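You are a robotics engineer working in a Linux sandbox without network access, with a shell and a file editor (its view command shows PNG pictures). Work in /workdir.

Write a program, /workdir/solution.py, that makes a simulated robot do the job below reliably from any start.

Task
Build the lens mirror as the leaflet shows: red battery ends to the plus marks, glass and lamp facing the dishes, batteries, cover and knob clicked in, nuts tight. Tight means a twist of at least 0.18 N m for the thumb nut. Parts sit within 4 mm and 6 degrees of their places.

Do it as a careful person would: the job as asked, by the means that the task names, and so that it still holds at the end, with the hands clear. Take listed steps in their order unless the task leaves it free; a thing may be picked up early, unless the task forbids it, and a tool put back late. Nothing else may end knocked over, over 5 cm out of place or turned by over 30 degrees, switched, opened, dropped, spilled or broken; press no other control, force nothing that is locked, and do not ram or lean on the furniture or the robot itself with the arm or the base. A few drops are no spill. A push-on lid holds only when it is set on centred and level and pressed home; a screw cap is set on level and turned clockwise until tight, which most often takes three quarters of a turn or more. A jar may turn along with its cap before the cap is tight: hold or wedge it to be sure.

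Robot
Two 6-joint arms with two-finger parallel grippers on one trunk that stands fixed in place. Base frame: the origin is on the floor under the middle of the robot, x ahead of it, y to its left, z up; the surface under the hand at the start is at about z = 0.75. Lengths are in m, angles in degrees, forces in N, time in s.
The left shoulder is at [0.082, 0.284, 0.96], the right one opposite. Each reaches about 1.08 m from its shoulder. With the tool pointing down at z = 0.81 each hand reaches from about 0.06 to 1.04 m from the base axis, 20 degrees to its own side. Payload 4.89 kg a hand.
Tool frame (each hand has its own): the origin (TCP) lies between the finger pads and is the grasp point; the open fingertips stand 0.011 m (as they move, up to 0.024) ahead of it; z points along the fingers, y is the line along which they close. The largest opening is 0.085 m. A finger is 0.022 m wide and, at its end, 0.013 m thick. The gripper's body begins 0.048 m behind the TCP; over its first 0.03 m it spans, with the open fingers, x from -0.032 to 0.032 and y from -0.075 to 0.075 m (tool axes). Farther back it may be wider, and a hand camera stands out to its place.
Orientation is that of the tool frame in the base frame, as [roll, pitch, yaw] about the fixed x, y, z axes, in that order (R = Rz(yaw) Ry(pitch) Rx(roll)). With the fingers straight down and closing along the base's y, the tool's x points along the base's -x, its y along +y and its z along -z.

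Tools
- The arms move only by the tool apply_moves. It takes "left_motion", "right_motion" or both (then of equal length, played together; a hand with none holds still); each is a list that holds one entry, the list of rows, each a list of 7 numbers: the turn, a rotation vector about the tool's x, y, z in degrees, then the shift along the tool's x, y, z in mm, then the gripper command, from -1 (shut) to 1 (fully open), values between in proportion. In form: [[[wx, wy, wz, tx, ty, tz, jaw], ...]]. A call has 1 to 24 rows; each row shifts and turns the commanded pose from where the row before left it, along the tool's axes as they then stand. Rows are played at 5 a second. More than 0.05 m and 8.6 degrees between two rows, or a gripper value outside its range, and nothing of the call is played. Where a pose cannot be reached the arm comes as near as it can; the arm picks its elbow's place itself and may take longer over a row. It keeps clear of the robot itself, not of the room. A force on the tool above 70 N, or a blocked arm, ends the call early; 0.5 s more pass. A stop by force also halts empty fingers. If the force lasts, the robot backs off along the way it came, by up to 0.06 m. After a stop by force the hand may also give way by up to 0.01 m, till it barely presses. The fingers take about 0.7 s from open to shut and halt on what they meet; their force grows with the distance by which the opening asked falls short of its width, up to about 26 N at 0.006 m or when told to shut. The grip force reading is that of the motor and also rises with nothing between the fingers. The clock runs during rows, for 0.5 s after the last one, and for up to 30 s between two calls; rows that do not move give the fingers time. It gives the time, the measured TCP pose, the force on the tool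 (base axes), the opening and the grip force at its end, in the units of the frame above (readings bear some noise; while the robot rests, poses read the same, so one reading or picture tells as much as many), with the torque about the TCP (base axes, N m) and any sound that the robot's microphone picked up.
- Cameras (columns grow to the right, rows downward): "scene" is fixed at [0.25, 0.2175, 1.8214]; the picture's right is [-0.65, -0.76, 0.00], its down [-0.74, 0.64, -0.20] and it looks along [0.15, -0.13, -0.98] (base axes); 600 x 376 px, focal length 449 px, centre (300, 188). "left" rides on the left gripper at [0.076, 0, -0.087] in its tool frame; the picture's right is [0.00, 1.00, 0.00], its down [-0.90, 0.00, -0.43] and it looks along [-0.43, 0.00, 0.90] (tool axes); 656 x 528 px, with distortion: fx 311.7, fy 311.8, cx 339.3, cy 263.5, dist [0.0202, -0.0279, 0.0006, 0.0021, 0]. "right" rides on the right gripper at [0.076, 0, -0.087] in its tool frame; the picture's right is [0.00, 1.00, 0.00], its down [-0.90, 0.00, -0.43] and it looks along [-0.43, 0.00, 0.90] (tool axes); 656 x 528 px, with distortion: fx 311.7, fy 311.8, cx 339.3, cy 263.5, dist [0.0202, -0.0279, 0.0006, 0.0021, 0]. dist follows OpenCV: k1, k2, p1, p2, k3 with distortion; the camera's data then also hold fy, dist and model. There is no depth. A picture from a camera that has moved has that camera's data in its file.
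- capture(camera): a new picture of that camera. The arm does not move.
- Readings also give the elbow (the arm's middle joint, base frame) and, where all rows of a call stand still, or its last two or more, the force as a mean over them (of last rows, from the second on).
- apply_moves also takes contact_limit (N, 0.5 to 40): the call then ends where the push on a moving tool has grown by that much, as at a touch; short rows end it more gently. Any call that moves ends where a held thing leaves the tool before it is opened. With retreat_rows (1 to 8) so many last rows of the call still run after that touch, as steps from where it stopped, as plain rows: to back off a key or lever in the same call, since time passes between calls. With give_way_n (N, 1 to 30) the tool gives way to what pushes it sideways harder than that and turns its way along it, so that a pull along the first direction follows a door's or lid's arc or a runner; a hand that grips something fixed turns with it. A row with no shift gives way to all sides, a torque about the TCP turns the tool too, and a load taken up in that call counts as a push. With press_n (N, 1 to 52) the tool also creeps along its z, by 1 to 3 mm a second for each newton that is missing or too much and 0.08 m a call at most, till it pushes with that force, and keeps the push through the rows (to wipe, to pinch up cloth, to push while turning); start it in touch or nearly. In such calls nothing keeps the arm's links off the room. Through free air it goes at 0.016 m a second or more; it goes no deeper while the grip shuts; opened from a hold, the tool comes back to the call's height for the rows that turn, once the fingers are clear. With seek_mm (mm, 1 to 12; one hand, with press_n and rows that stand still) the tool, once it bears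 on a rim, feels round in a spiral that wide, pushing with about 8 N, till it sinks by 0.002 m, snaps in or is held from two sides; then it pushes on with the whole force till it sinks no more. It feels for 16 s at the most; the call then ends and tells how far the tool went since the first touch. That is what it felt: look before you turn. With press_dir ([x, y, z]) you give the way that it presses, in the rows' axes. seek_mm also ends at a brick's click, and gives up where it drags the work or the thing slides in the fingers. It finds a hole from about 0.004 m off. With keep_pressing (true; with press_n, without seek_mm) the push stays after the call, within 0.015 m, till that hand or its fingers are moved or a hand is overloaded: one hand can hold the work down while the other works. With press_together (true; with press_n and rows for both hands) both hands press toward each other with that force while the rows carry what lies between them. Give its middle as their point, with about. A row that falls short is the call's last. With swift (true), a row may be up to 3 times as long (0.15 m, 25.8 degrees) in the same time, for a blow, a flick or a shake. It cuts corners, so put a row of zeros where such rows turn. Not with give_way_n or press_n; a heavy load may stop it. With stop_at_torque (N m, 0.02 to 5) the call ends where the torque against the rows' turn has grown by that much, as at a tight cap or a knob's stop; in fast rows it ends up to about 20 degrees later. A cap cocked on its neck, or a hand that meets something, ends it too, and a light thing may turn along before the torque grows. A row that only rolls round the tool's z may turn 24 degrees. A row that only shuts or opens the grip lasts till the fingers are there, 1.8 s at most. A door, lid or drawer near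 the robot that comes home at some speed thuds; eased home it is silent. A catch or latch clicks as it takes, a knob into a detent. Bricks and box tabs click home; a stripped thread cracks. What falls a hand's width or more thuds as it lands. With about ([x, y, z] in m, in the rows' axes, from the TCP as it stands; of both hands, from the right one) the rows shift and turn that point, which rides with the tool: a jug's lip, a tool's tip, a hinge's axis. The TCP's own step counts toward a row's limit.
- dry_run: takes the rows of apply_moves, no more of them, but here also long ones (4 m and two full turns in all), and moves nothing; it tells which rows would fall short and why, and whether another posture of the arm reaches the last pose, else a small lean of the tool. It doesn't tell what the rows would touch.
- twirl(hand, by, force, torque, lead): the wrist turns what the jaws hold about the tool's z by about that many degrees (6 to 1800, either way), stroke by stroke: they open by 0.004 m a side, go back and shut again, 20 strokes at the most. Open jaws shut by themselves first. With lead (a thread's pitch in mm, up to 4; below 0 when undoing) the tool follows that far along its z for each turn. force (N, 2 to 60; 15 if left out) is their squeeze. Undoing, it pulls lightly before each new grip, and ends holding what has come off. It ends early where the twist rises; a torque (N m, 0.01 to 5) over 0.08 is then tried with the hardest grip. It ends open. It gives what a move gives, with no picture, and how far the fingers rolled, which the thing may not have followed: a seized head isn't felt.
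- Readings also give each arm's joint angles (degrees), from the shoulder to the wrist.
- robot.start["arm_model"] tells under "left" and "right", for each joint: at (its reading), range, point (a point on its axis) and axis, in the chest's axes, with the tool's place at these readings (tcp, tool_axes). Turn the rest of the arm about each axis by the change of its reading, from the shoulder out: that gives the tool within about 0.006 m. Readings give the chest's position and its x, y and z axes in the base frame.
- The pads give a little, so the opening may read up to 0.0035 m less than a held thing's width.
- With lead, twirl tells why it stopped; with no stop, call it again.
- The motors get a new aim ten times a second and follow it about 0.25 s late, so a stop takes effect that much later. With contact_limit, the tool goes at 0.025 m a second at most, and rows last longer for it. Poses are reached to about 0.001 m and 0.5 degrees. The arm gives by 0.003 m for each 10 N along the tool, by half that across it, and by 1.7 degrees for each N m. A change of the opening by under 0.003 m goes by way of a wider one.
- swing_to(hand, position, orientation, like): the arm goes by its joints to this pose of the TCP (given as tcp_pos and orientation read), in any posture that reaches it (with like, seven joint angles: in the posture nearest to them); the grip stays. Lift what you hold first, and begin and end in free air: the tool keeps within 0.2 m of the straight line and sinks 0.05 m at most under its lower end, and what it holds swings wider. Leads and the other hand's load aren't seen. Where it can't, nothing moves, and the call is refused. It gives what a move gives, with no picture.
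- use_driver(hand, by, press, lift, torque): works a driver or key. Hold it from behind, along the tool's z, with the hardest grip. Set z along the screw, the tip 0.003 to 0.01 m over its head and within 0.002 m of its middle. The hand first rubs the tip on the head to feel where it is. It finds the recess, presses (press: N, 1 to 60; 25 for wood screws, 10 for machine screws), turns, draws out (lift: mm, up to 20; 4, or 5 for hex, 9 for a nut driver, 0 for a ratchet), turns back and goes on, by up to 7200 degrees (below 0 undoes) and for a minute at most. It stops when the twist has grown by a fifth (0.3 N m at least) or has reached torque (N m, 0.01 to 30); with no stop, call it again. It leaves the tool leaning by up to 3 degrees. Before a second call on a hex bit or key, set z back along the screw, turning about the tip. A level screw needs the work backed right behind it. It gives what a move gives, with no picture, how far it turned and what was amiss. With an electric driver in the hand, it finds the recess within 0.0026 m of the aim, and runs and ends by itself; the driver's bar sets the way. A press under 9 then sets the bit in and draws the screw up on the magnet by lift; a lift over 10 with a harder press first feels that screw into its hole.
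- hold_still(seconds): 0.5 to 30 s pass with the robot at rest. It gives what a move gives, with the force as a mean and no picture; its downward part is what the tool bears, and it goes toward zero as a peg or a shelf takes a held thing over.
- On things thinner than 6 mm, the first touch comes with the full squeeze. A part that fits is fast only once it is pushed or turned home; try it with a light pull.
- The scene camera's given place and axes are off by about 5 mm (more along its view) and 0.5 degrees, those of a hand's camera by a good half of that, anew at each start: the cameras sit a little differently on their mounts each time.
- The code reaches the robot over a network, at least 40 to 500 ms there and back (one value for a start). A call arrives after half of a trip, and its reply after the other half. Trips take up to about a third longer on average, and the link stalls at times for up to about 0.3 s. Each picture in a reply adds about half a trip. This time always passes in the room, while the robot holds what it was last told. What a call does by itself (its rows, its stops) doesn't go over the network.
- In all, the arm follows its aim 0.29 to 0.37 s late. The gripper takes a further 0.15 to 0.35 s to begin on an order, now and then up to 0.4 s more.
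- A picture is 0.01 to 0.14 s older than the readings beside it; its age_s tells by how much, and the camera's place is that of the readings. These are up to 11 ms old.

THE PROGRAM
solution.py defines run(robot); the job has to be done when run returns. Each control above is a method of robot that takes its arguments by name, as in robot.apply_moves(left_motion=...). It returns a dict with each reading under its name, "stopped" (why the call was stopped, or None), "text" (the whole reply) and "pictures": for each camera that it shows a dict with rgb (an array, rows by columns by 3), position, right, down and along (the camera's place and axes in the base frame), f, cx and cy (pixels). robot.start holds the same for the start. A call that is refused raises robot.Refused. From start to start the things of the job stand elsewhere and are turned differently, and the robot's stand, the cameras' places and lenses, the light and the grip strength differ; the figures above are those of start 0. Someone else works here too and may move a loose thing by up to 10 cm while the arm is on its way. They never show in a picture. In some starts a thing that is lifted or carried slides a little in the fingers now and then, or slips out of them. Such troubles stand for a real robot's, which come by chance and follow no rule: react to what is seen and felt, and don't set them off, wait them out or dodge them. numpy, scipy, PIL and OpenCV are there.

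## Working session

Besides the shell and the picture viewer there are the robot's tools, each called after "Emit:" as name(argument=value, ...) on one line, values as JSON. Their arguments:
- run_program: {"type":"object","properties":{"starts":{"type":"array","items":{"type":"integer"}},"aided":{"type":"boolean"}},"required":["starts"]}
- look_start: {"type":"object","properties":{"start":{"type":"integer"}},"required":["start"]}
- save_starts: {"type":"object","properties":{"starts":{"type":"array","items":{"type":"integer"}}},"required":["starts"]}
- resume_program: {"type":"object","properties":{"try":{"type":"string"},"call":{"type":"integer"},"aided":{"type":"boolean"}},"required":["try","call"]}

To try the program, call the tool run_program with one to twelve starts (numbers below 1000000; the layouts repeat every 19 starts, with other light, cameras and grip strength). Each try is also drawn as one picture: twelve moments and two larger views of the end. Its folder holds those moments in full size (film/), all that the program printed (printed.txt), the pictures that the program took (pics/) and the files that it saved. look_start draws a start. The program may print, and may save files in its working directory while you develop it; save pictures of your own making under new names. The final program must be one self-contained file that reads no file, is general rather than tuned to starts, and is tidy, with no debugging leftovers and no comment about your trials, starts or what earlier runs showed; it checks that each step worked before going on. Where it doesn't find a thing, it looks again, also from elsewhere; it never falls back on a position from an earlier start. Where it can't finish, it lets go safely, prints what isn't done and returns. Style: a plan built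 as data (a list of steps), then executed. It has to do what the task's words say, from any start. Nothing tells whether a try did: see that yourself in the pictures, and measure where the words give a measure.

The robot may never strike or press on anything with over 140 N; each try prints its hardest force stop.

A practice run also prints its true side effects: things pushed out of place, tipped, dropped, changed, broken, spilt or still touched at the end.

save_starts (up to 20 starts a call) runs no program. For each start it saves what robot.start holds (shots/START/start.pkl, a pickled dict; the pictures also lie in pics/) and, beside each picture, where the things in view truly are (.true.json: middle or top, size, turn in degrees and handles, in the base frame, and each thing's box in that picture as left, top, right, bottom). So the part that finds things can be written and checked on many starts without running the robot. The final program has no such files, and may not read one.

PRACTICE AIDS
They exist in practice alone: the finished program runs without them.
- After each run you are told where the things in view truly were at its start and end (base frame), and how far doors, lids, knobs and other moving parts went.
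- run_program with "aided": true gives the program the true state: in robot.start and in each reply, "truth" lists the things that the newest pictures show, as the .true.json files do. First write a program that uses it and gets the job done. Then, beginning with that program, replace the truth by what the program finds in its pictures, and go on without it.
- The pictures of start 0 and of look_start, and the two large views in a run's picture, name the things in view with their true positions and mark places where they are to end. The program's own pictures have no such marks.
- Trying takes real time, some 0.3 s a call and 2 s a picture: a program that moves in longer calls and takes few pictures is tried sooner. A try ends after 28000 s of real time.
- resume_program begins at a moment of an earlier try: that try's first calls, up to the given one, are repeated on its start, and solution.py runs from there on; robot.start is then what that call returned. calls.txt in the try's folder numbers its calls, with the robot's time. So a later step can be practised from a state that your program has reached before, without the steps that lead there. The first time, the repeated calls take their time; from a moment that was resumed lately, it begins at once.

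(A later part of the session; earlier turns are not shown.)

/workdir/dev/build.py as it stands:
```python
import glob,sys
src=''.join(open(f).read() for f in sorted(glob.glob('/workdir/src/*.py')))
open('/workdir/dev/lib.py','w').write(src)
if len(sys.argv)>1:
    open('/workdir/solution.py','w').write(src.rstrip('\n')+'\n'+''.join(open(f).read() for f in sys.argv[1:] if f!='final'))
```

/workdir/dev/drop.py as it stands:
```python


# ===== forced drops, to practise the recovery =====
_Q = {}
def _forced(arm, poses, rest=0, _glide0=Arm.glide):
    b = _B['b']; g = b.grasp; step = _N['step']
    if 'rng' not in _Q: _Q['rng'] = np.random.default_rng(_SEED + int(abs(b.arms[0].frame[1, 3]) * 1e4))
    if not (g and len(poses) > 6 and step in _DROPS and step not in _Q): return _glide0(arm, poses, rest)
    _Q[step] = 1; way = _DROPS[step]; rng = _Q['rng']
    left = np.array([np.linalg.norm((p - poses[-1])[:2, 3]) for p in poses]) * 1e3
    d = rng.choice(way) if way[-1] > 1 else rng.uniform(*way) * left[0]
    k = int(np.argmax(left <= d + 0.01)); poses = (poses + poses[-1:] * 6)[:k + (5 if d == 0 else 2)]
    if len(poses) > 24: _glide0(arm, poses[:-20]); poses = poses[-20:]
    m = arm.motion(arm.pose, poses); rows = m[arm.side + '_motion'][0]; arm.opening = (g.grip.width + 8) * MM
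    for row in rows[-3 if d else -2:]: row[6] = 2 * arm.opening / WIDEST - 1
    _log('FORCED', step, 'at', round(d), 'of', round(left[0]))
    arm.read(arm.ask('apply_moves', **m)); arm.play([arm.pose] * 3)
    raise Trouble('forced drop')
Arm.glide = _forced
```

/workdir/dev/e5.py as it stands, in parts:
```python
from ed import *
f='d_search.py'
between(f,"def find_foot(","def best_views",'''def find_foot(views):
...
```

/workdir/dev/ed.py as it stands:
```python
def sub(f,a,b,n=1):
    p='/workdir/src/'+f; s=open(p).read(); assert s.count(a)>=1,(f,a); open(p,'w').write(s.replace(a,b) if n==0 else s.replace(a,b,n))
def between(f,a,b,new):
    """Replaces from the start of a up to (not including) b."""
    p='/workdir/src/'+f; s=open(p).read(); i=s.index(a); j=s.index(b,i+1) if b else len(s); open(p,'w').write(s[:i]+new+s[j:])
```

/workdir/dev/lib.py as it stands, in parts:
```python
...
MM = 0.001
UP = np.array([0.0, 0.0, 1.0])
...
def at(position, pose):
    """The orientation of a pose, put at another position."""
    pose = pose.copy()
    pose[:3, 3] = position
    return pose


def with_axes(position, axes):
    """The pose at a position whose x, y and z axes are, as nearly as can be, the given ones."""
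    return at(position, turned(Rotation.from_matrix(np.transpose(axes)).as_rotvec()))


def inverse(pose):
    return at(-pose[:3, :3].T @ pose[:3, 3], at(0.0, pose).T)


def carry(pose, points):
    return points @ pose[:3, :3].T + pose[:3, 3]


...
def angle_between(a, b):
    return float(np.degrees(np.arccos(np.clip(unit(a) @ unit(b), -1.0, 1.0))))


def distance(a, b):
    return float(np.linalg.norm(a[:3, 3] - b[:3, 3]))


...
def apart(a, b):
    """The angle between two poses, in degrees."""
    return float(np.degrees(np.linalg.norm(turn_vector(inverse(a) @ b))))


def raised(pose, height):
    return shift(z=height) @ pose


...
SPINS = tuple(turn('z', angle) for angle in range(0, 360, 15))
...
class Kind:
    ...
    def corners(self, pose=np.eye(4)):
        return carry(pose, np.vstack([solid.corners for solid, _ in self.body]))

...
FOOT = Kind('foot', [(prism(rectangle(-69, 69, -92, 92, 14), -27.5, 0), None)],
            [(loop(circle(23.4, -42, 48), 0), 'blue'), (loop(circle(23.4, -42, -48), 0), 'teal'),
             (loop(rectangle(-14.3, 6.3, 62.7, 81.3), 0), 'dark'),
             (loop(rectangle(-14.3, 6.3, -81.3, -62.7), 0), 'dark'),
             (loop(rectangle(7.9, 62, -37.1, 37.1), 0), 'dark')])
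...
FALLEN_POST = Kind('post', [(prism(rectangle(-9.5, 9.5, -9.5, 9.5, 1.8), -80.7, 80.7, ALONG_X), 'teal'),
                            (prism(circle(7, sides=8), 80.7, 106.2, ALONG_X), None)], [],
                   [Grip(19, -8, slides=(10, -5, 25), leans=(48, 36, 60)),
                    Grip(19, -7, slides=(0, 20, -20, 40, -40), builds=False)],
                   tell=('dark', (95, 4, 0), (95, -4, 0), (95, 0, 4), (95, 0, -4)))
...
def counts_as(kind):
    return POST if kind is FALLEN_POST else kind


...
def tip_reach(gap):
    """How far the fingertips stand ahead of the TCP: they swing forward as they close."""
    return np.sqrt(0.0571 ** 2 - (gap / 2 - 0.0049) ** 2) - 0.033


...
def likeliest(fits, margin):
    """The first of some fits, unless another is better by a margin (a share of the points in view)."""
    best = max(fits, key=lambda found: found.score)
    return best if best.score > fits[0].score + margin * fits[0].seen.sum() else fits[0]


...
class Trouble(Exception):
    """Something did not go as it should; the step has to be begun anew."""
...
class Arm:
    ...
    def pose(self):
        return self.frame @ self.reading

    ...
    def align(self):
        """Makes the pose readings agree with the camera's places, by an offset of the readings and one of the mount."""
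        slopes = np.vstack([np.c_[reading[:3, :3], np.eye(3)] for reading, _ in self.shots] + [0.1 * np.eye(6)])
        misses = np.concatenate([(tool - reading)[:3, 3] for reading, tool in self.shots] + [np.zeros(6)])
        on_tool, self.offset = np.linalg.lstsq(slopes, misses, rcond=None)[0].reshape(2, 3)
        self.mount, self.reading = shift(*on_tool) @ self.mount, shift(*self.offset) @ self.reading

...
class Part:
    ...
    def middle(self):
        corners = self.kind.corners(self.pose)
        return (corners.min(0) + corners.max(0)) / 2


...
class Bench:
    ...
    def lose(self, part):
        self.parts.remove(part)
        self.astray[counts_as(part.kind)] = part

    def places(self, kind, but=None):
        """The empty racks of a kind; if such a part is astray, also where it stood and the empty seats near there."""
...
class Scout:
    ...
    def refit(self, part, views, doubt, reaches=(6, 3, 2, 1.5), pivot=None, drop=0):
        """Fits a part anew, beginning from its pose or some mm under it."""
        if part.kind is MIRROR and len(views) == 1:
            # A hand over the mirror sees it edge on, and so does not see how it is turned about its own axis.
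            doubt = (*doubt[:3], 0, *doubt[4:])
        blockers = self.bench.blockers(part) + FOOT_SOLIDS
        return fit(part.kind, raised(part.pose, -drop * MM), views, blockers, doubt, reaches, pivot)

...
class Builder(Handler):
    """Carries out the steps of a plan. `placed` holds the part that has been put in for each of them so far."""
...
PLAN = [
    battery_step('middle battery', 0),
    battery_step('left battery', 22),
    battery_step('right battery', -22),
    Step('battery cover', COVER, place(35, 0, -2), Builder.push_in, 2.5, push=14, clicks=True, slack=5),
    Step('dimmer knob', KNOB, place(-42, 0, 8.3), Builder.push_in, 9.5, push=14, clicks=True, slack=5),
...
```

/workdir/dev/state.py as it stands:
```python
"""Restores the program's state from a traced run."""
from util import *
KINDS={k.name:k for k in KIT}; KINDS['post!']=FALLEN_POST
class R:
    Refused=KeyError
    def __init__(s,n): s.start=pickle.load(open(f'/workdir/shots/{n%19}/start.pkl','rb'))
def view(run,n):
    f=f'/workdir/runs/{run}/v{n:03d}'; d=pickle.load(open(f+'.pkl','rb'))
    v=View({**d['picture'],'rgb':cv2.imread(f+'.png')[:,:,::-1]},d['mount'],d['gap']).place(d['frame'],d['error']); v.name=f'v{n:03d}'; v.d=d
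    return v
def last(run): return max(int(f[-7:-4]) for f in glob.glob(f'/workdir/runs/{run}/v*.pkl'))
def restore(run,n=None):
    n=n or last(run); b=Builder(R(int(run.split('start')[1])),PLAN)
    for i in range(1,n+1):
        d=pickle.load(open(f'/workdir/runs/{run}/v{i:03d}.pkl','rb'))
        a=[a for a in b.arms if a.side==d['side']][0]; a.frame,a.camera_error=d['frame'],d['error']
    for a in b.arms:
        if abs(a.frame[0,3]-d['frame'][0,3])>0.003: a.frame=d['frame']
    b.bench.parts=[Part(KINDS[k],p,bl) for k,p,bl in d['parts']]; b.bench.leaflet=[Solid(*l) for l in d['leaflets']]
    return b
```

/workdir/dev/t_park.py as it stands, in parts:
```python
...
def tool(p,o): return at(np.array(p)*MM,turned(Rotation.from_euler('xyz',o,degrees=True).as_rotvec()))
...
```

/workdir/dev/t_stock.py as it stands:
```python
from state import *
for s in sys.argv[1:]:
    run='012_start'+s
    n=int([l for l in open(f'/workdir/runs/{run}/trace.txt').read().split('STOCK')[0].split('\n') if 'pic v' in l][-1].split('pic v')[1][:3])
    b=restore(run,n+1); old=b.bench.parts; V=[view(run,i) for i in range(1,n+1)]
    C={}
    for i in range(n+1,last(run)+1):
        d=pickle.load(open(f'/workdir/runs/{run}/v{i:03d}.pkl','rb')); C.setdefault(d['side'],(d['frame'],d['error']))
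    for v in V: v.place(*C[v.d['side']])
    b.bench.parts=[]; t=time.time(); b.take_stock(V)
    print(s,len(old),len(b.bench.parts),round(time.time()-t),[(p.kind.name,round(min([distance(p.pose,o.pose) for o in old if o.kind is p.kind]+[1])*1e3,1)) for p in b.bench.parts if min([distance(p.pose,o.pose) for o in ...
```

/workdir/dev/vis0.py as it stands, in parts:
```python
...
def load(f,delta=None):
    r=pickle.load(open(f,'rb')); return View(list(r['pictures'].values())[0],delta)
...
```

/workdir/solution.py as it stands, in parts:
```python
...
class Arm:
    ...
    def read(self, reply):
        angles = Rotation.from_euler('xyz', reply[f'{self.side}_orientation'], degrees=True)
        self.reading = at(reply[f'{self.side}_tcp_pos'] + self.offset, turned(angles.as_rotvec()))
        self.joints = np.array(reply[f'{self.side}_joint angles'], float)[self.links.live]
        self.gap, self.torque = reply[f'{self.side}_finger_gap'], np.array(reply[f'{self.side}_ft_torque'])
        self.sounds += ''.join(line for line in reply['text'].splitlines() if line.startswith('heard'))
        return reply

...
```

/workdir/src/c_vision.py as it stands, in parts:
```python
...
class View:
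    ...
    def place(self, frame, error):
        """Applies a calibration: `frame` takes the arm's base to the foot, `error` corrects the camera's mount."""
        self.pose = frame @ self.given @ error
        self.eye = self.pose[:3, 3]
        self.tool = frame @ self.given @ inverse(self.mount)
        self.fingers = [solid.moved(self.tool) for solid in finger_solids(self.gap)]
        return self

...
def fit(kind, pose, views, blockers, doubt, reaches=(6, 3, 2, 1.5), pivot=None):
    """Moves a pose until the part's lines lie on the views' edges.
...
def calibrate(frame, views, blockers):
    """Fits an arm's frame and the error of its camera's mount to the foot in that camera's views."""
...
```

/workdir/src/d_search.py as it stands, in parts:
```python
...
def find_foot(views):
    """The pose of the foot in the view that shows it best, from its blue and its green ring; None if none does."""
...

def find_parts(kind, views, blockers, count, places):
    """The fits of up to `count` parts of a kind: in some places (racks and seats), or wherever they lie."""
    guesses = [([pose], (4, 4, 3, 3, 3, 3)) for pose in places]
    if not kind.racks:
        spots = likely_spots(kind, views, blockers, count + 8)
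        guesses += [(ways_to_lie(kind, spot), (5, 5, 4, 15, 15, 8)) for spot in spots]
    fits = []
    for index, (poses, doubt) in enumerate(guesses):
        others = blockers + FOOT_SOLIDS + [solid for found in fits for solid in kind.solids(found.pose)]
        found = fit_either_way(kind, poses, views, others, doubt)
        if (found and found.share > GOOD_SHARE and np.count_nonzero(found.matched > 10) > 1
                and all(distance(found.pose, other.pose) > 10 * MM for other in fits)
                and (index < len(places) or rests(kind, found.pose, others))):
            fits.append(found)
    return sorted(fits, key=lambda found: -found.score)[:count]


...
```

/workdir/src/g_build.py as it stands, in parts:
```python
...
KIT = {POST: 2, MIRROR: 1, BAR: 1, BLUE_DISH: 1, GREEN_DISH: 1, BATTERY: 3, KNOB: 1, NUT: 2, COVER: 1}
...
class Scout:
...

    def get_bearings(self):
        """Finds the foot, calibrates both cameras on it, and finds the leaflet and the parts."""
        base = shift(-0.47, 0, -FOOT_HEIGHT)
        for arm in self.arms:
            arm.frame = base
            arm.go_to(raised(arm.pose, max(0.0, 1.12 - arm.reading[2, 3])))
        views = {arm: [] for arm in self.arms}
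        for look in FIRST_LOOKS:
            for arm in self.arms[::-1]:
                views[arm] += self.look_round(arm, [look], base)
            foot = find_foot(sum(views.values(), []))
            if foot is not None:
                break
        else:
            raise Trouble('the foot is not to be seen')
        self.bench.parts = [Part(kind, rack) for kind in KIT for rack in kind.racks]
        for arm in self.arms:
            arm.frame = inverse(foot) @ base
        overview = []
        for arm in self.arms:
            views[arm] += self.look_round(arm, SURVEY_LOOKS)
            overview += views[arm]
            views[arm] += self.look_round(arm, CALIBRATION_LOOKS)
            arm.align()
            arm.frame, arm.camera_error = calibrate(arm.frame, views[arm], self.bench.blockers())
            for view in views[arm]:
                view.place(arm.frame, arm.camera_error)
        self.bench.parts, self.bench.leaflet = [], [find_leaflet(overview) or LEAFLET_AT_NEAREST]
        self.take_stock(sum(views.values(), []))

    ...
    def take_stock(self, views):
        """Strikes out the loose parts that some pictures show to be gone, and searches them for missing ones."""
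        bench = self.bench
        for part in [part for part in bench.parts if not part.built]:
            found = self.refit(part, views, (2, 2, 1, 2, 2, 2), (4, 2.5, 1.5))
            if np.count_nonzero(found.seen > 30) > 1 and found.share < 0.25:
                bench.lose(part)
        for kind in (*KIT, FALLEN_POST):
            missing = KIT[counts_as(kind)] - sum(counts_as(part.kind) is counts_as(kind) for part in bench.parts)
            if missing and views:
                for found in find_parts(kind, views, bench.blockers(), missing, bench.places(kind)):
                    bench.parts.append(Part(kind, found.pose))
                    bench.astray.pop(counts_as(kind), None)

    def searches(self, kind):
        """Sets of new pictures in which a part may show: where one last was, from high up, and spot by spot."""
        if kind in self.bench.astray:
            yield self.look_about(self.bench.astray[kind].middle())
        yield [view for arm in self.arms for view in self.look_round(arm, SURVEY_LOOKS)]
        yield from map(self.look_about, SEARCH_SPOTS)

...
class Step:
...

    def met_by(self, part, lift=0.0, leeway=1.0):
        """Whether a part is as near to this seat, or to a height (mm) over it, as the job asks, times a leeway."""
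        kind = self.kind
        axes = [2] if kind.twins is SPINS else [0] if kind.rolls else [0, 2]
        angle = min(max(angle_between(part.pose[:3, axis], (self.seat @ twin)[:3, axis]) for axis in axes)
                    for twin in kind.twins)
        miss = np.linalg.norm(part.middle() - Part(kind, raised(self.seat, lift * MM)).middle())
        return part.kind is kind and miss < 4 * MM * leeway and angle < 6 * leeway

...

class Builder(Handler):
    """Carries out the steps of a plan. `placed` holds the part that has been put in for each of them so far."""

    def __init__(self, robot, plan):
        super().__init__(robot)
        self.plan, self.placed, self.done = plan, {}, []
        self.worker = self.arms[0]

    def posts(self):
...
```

```bash
cd /workdir/dev; cat > e6.py <<'EOF'
from ed import *
between('g_build.py','''        pads = at(carry(view.tool, (tip_reach(arm.gap)''','''        found = likeliest([still] + slid, 0.25)''','''        closing = view.tool[:3, 1]
        pads = with_axes(carry(view.tool, (tip_reach(arm.gap) - 8 * MM) * UP), [np.cross(closing, UP), closing, UP])
        still = self.refit(part, [view], (1.5, 0.3, 0.5, 0.4, 1.5, 0.7), (4, 2.5, 1.5), pads)
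        overlap = (part.kind.corners(part.pose)[:, 2].max() - pads[2, 3]) / MM + 8
        slid = [self.refit(part, [view], (2.5, 0.3, 6, 0.4, 12, 0.7), (12, 8, 5, 3, 2, 1.5), pads, drop)
                for drop in np.arange(0, min(overlap - 4, 37), 6)]
''')
EOF
cp lib.py lib_old.py; python e6.py; python build.py
cat > t_hold.py <<'EOF'
from state import *
NAMES = {'battery': 'battery', 'cover': 'battery cover', 'knob': 'dimmer knob', 'blue dish': 'lens dish', 'green dish': 'lens dish','post': 'grooved post', 'mirror': 'round mirror', 'lamp bar': 'lamp bar', 'nut': 'thumb nut'}
def err(d,part):
    c=part.kind.corners(); m=carry(part.pose,(c.min(0)+c.max(0))/2)
    T=[t for t in d['truth'] or [] if t['name']==NAMES[part.kind.name]]
    if not T: return np.zeros(3)
    t=min(T,key=lambda t:np.linalg.norm(np.array(t['centre'])-d['foot']-m)); return (m-np.array(t['centre'])+d['foot'])*1e3
for run in sys.argv[1:]:
    b=Builder(R(int(run.split('start')[1])),PLAN)
    for i in range(1,last(run)+1):
        d=pickle.load(open(f'/workdir/runs/{run}/v{i:03d}.pkl','rb'))
        if not d['held']: continue
        v=view(run,i); b.bench.parts=[Part(KINDS[k],p,bl) for k,p,bl in d['parts']]
        part=b.bench.parts[d['held'][0]]; hold=d['held'][1]; out=[]
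        closing=v.tool[:3,1]
        pads=with_axes(carry(v.tool,(tip_reach(v.gap)-8*MM)*UP),[np.cross(closing,UP),closing,UP])
        part.pose=v.tool@inverse(hold)
        still=b.refit(part,[v],(1.5,0.3,0.5,0.4,1.5,0.7),(4,2.5,1.5),pads)
        overlap=(part.kind.corners(part.pose)[:,2].max()-pads[2,3])/MM+8
        F=[]
        for h in (8,2.5,1.5):
            slid=[b.refit(part,[v],(h,0.3,6,0.4,12,0.7),(12,8,5,3,2,1.5),pads,drop) for drop in np.arange(0,min(overlap-4,37),6)]
            F.append(likeliest([still]+slid,0.25))
        if any(f is not still for f in F) or np.abs(err(d,Part(part.kind,still.pose))).max()>1.5:
            print(run,v.name,part.kind.name,'still',round(still.share,2),err(d,Part(part.kind,still.pose)).round(1),*[f'| {f.share:.2f} {err(d,Part(part.kind,f.pose)).round(1)} {apart(f.pose,part.pose):.0f}deg' for f in F],flush=True)
EOF
(python t_hold.py 012_start1 012_start6 012_start12 013_start15 013_start17 013_start1 > ../tmp/h1.txt &  python t_hold.py 012_start18 012_start4 012_start3 012_start10 > ../tmp/h2.txt; wait); cat ../tmp/h1.txt ../tmp/h2.txt
```

```text
012_start1 v044 knob still 0.65 [-0.9  0.2  0. ] | 1.00 [-0.3  0.8 -1. ] 7deg | 1.00 [-0.3  0.8 -1.1] 7deg | 1.00 [-0.3  0.8 -1.1] 7deg
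012_start1 v045 knob still 0.92 [ 0.1  0.8 -2. ] | 0.92 [ 0.1  0.8 -2. ] 0deg | 0.92 [ 0.1  0.8 -2. ] 0deg | 0.92 [ 0.1  0.8 -2. ] 0deg
012_start1 v064 post still 0.95 [-0.4 -1.3 -1.7] | 0.95 [-0.4 -1.3 -1.7] 0deg | 0.95 [-0.4 -1.3 -1.7] 0deg | 0.95 [-0.4 -1.3 -1.7] 0deg
012_start1 v065 post still 0.93 [-0.4 -1.  -2.2] | 0.93 [-0.4 -1.  -2.2] 0deg | 0.93 [-0.4 -1.  -2.2] 0deg | 0.93 [-0.4 -1.  -2.2] 0deg
012_start6 v041 knob still 1.0 [ 1.6  1.5 -2. ] | 1.00 [ 1.6  1.5 -2. ] 0deg | 1.00 [ 1.6  1.5 -2. ] 0deg | 1.00 [ 1.6  1.5 -2. ] 0deg
012_start6 v076 nut still 0.83 [ 1.7  0.8 -0.7] | 0.83 [ 1.7  0.8 -0.7] 1deg | 0.83 [ 1.7  0.8 -0.7] 1deg | 0.83 [ 1.7  0.8 -0.7] 1deg
012_start6 v084 nut still 0.66 [ 0.7  0.6 -0.2] | 0.66 [ 0.7  0.6 -0.2] 0deg | 0.85 [ 0.8  0.6 -0.2] 4deg | 0.84 [ 0.7  0.6 -0.2] 4deg
012_start12 v032 battery still 0.77 [-0.4  0.7  1.6] | 0.93 [-0.4  1.3 -1.1] 1deg | 0.94 [-0.5  1.1 -0.2] 0deg | 0.94 [-0.5  1.1 -0.1] 3deg
012_start12 v063 post still 0.83 [-0.3 -1.  -1.9] | 0.83 [-0.3 -1.  -1.9] 0deg | 0.83 [-0.3 -1.  -1.9] 0deg | 0.83 [-0.3 -1.  -1.9] 0deg
012_start12 v072 mirror still 0.71 [-0.1  1.5 -0.1] | 0.71 [-0.1  1.5 -0.1] 0deg | 0.71 [-0.1  1.5 -0.1] 0deg | 0.71 [-0.1  1.5 -0.1] 0deg
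012_start12 v083 nut still 0.7 [ 0.3 -0.1 -0.8] | 0.84 [ 0.3  0.1 -0.6] 4deg | 0.84 [ 0.3  0.1 -0.5] 4deg | 0.84 [ 0.3  0.1 -0.5] 4deg
013_start15 v024 battery still 0.84 [-0.2 -0.3 -0.4] | 0.96 [ 0.4 -0.4  2.3] 4deg | 0.96 [ 0.4 -0.4  2.3] 4deg | 0.96 [ 0.4 -0.4  2.3] 4deg
013_start15 v025 battery still 0.99 [0.  0.5 2.4] | 0.99 [0.  0.5 2.4] 0deg | 0.99 [0.  0.5 2.4] 0deg | 0.99 [0.  0.5 2.4] 0deg
013_start17 v022 battery still 0.71 [ 0.4  0.6 -1.1] | 0.92 [-3.3  0.6  1.3] 2deg | 0.71 [ 0.4  0.6 -1.1] 0deg | 0.71 [ 0.4  0.6 -1.1] 0deg
013_start17 v023 battery still 0.95 [-2.5  0.3  1.9] | 0.95 [-2.5  0.3  1.9] 0deg | 0.95 [-2.5  0.3  1.9] 0deg | 0.95 [-2.5  0.3  1.9] 0deg
013_start1 v046 battery still 0.74 [-0.7  0.7 -0.1] | 0.97 [-1.5  0.7 -2.6] 1deg | 0.97 [-1.5  0.7 -2.5] 1deg | 0.97 [-1.5  0.7 -2.4] 1deg
013_start1 v047 battery still 1.0 [-1.2  1.  -3.1] | 1.00 [-1.2  1.  -3.1] 0deg | 1.00 [-1.2  1.  -3.1] 0deg | 1.00 [-1.2  1.  -3.1] 0deg
012_start18 v030 battery still 0.97 [ 0.3  1.5 -0.1] | 0.97 [ 0.3  1.5 -0.1] 0deg | 0.97 [ 0.3  1.5 -0.1] 0deg | 0.97 [ 0.3  1.5 -0.1] 0deg
012_start18 v034 battery still 0.94 [-2.   0.6  1.1] | 0.94 [-2.   0.6  1.1] 1deg | 0.94 [-2.   0.6  1.1] 1deg | 0.94 [-2.   0.6  1.1] 1deg
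012_start18 v044 knob still 0.62 [ 0.9 -0.2 -2. ] | 0.62 [ 0.9 -0.2 -2. ] 0deg | 0.62 [ 0.9 -0.2 -2. ] 0deg | 0.88 [ 1.6  0.3 -2.4] 9deg
012_start18 v045 knob still 0.71 [ 0.   0.2 -1.5] | 0.71 [ 0.   0.2 -1.5] 0deg | 0.71 [ 0.   0.2 -1.5] 0deg | 0.98 [ 0.8  0.8 -2. ] 9deg
012_start18 v054 green dish still 0.81 [-0.3  1.6  0.4] | 0.81 [-0.3  1.6  0.4] 1deg | 0.81 [-0.3  1.6  0.4] 1deg | 0.81 [-0.3  1.6  0.4] 1deg
012_start18 v069 mirror still 0.31 [ 1.1 -0.5 18.7] | 0.81 [0.8 2.4 5.9] 4deg | 0.81 [0.6 0.  1. ] 1deg | 0.81 [ 0.6 -0.2  1.1] 2deg
012_start18 v070 mirror still 0.76 [0.8 1.  6.5] | 0.76 [0.8 1.  6.5] 0deg | 0.76 [0.8 1.  6.5] 0deg | 0.76 [0.8 1.  6.5] 0deg
012_start18 v074 mirror still 0.57 [0.  0.6 5.9] | 0.80 [0.1 0.2 0.6] 1deg | 0.81 [0.1 0.2 0.6] 1deg | 0.81 [0.2 0.8 1.1] 3deg
012_start18 v084 nut still 0.48 [-0.6  0.8 -0.9] | 0.66 [-1.3 -1.3 -5. ] 5deg | 0.66 [-0.9 -0.2 -2.8] 4deg | 0.65 [-0.8  0.  -2.5] 2deg
012_start18 v085 nut still 0.55 [ 0.5  0.3 -1.2] | 0.70 [-0.5 -2.7 -6.6] 0deg | 0.69 [ 0.1 -0.8 -3.4] 3deg | 0.69 [ 0.3 -0.1 -2.1] 4deg
012_start4 v068 post still 0.85 [ 0.5 -0.7 -2.3] | 0.85 [ 0.5 -0.7 -2.3] 0deg | 0.85 [ 0.5 -0.7 -2.3] 0deg | 0.85 [ 0.5 -0.7 -2.3] 0deg
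012_start4 v069 post still 0.89 [-0.3 -0.3 -2. ] | 0.89 [-0.3 -0.3 -2. ] 0deg | 0.89 [-0.3 -0.3 -2. ] 0deg | 0.89 [-0.3 -0.3 -2. ] 0deg
012_start4 v070 post still 0.87 [-0.5 -0.7 -2.2] | 0.87 [-0.5 -0.7 -2.2] 0deg | 0.87 [-0.5 -0.7 -2.2] 0deg | 0.87 [-0.5 -0.7 -2.2] 0deg
012_start4 v084 lamp bar still 0.55 [0.1 0.3 4. ] | 0.80 [-0.2  0.1  0. ] 0deg | 0.80 [-0.2  0.1  0. ] 0deg | 0.80 [-0.2  0.1  0. ] 0deg
012_start4 v089 nut still 0.84 [-0.5  0.4 -1.8] | 0.84 [-0.5  0.4 -1.8] 1deg | 0.84 [-0.5  0.4 -1.8] 1deg | 0.84 [-0.5  0.4 -1.8] 1deg
012_start10 v067 post still 0.88 [ 0.5 -0.4 -1.6] | 0.88 [ 0.5 -0.4 -1.6] 0deg | 0.88 [ 0.5 -0.4 -1.6] 0deg | 0.88 [ 0.5 -0.4 -1.6] 0deg
```

```bash
cd /workdir/dev; cat > e7.py <<'EOF'
from ed import *
# 1. calibration check
sub('g_build.py','''            arm.align()
            arm.frame, arm.camera_error = calibrate(arm.frame, views[arm], self.bench.blockers())
            for view in views[arm]:
                view.place(arm.frame, arm.camera_error)
''','''            self.calibrate_on(arm, views[arm])
''')
sub('g_build.py','''    def get_bearings(self):
''','''    def calibrate_on(self, arm, views):
        """Calibrates an arm on its views. If the foot then misses their edges, it is found anew for a second try."""
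        arm.align()
        blockers, foot = self.bench.blockers(), np.eye(4)
        for _ in range(2):
            arm.frame, arm.camera_error = calibrate(inverse(foot) @ arm.frame, views, blockers)
            for view in views:
                view.place(arm.frame, arm.camera_error)
            if fit(FOOT, np.eye(4), views, blockers, np.zeros(6), (1.5,)).share > 0.7:
                return
            foot = find_foot(views)
            if foot is None:
                break
        raise Trouble(f'the {arm.side} camera does not make out the foot')

    def get_bearings(self):
''')
# 2. stock
between('g_build.py','''        """Strikes out the loose parts''','''    def searches''','''        """Corrects the loose parts by some pictures, strikes out those that are gone, and searches for missing ones."""
        bench = self.bench
        for part in [part for part in bench.parts if not part.built]:
            found = self.refit(part, views, (2, 2, 1, 2, 2, 2), (4, 2.5, 1.5))
            if np.count_nonzero(found.seen > 30) > 1:
                if found.share > 0.7:
                    part.pose = found.pose
                elif found.share < 0.25:
                    bench.lose(part)
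        for kind in (*KIT, FALLEN_POST):
            known = [part.pose for part in bench.parts if counts_as(part.kind) is counts_as(kind)]
            missing = KIT[counts_as(kind)] - len(known)
            if missing and views:
                for found in find_parts(kind, views, bench.blockers(), missing, bench.places(kind), known):
                    bench.parts.append(Part(kind, found.pose))
                    bench.astray.pop(counts_as(kind), None)

''')
sub('d_search.py','''def find_parts(kind, views, blockers, count, places):
    """The fits of up to `count` parts of a kind: in some places (racks and seats), or wherever they lie."""''','''def find_parts(kind, views, blockers, count, places, known):
    """The fits of up to `count` parts of a kind beside the known poses: in some places, or wherever they lie."""''')
sub('d_search.py','''all(distance(found.pose, other.pose) > 10 * MM for other in fits)''','''all(distance(found.pose, pose) > 10 * MM for pose in known + [other.pose for other in fits])''')
# 3. adoption
between('g_build.py','''    def met_by(self''','''class Builder''','''    def met_by(self, part, lift=0.0, most_miss=4.0, most_angle=6.0):
        """Whether a part is near enough (mm, degrees) to this seat, or to a height (mm) over it."""
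        kind = self.kind
        axes = [2] if kind.twins is SPINS else [0] if kind.rolls else [0, 2]
        angle = min(max(angle_between(part.pose[:3, axis], (self.seat @ twin)[:3, axis]) for axis in axes)
                    for twin in kind.twins)
        miss = np.linalg.norm(part.middle() - Part(kind, raised(self.seat, lift * MM)).middle())
        return part.kind is kind and miss < most_miss * MM and angle < most_angle

    def begun_by(self, part):
        """Whether a part that nobody has put there lies in this seat, and at most has to be made fast."""
        return self.met_by(part, 3, 6, 15) if self.fasten else self.met_by(part) and not self.clicks


''')
EOF
python e7.py; python build.py; grep -n "find_parts" *.py | grep -v "^lib\|^e[0-9]"; (python t_stock.py 1 3 > ../tmp/h1.txt & python t_stock.py 5 10 > ../tmp/h2.txt; wait); cat ../tmp/h1.txt ../tmp/h2.txt
```

```text
t_find.py:13:        t0=time.time(); allf.clear(); fits=find_parts(kind,V,blockers,n); out=[]
1 13 13 34 []
3 13 13 31 []
5 13 13 33 []
10 13 13 34 []
```

```bash
cd /workdir/dev; cat > drop_post.py <<'EOF'
_SEED = 2; _DROPS = {'right post': (0.05, 0.95), 'lamp bar': (0.05, 0.95)}
EOF
python build.py trace.py drop.py drop_post.py; python -c "import ast;ast.parse(open('/workdir/solution.py').read())"
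```

```text
(no output)
```

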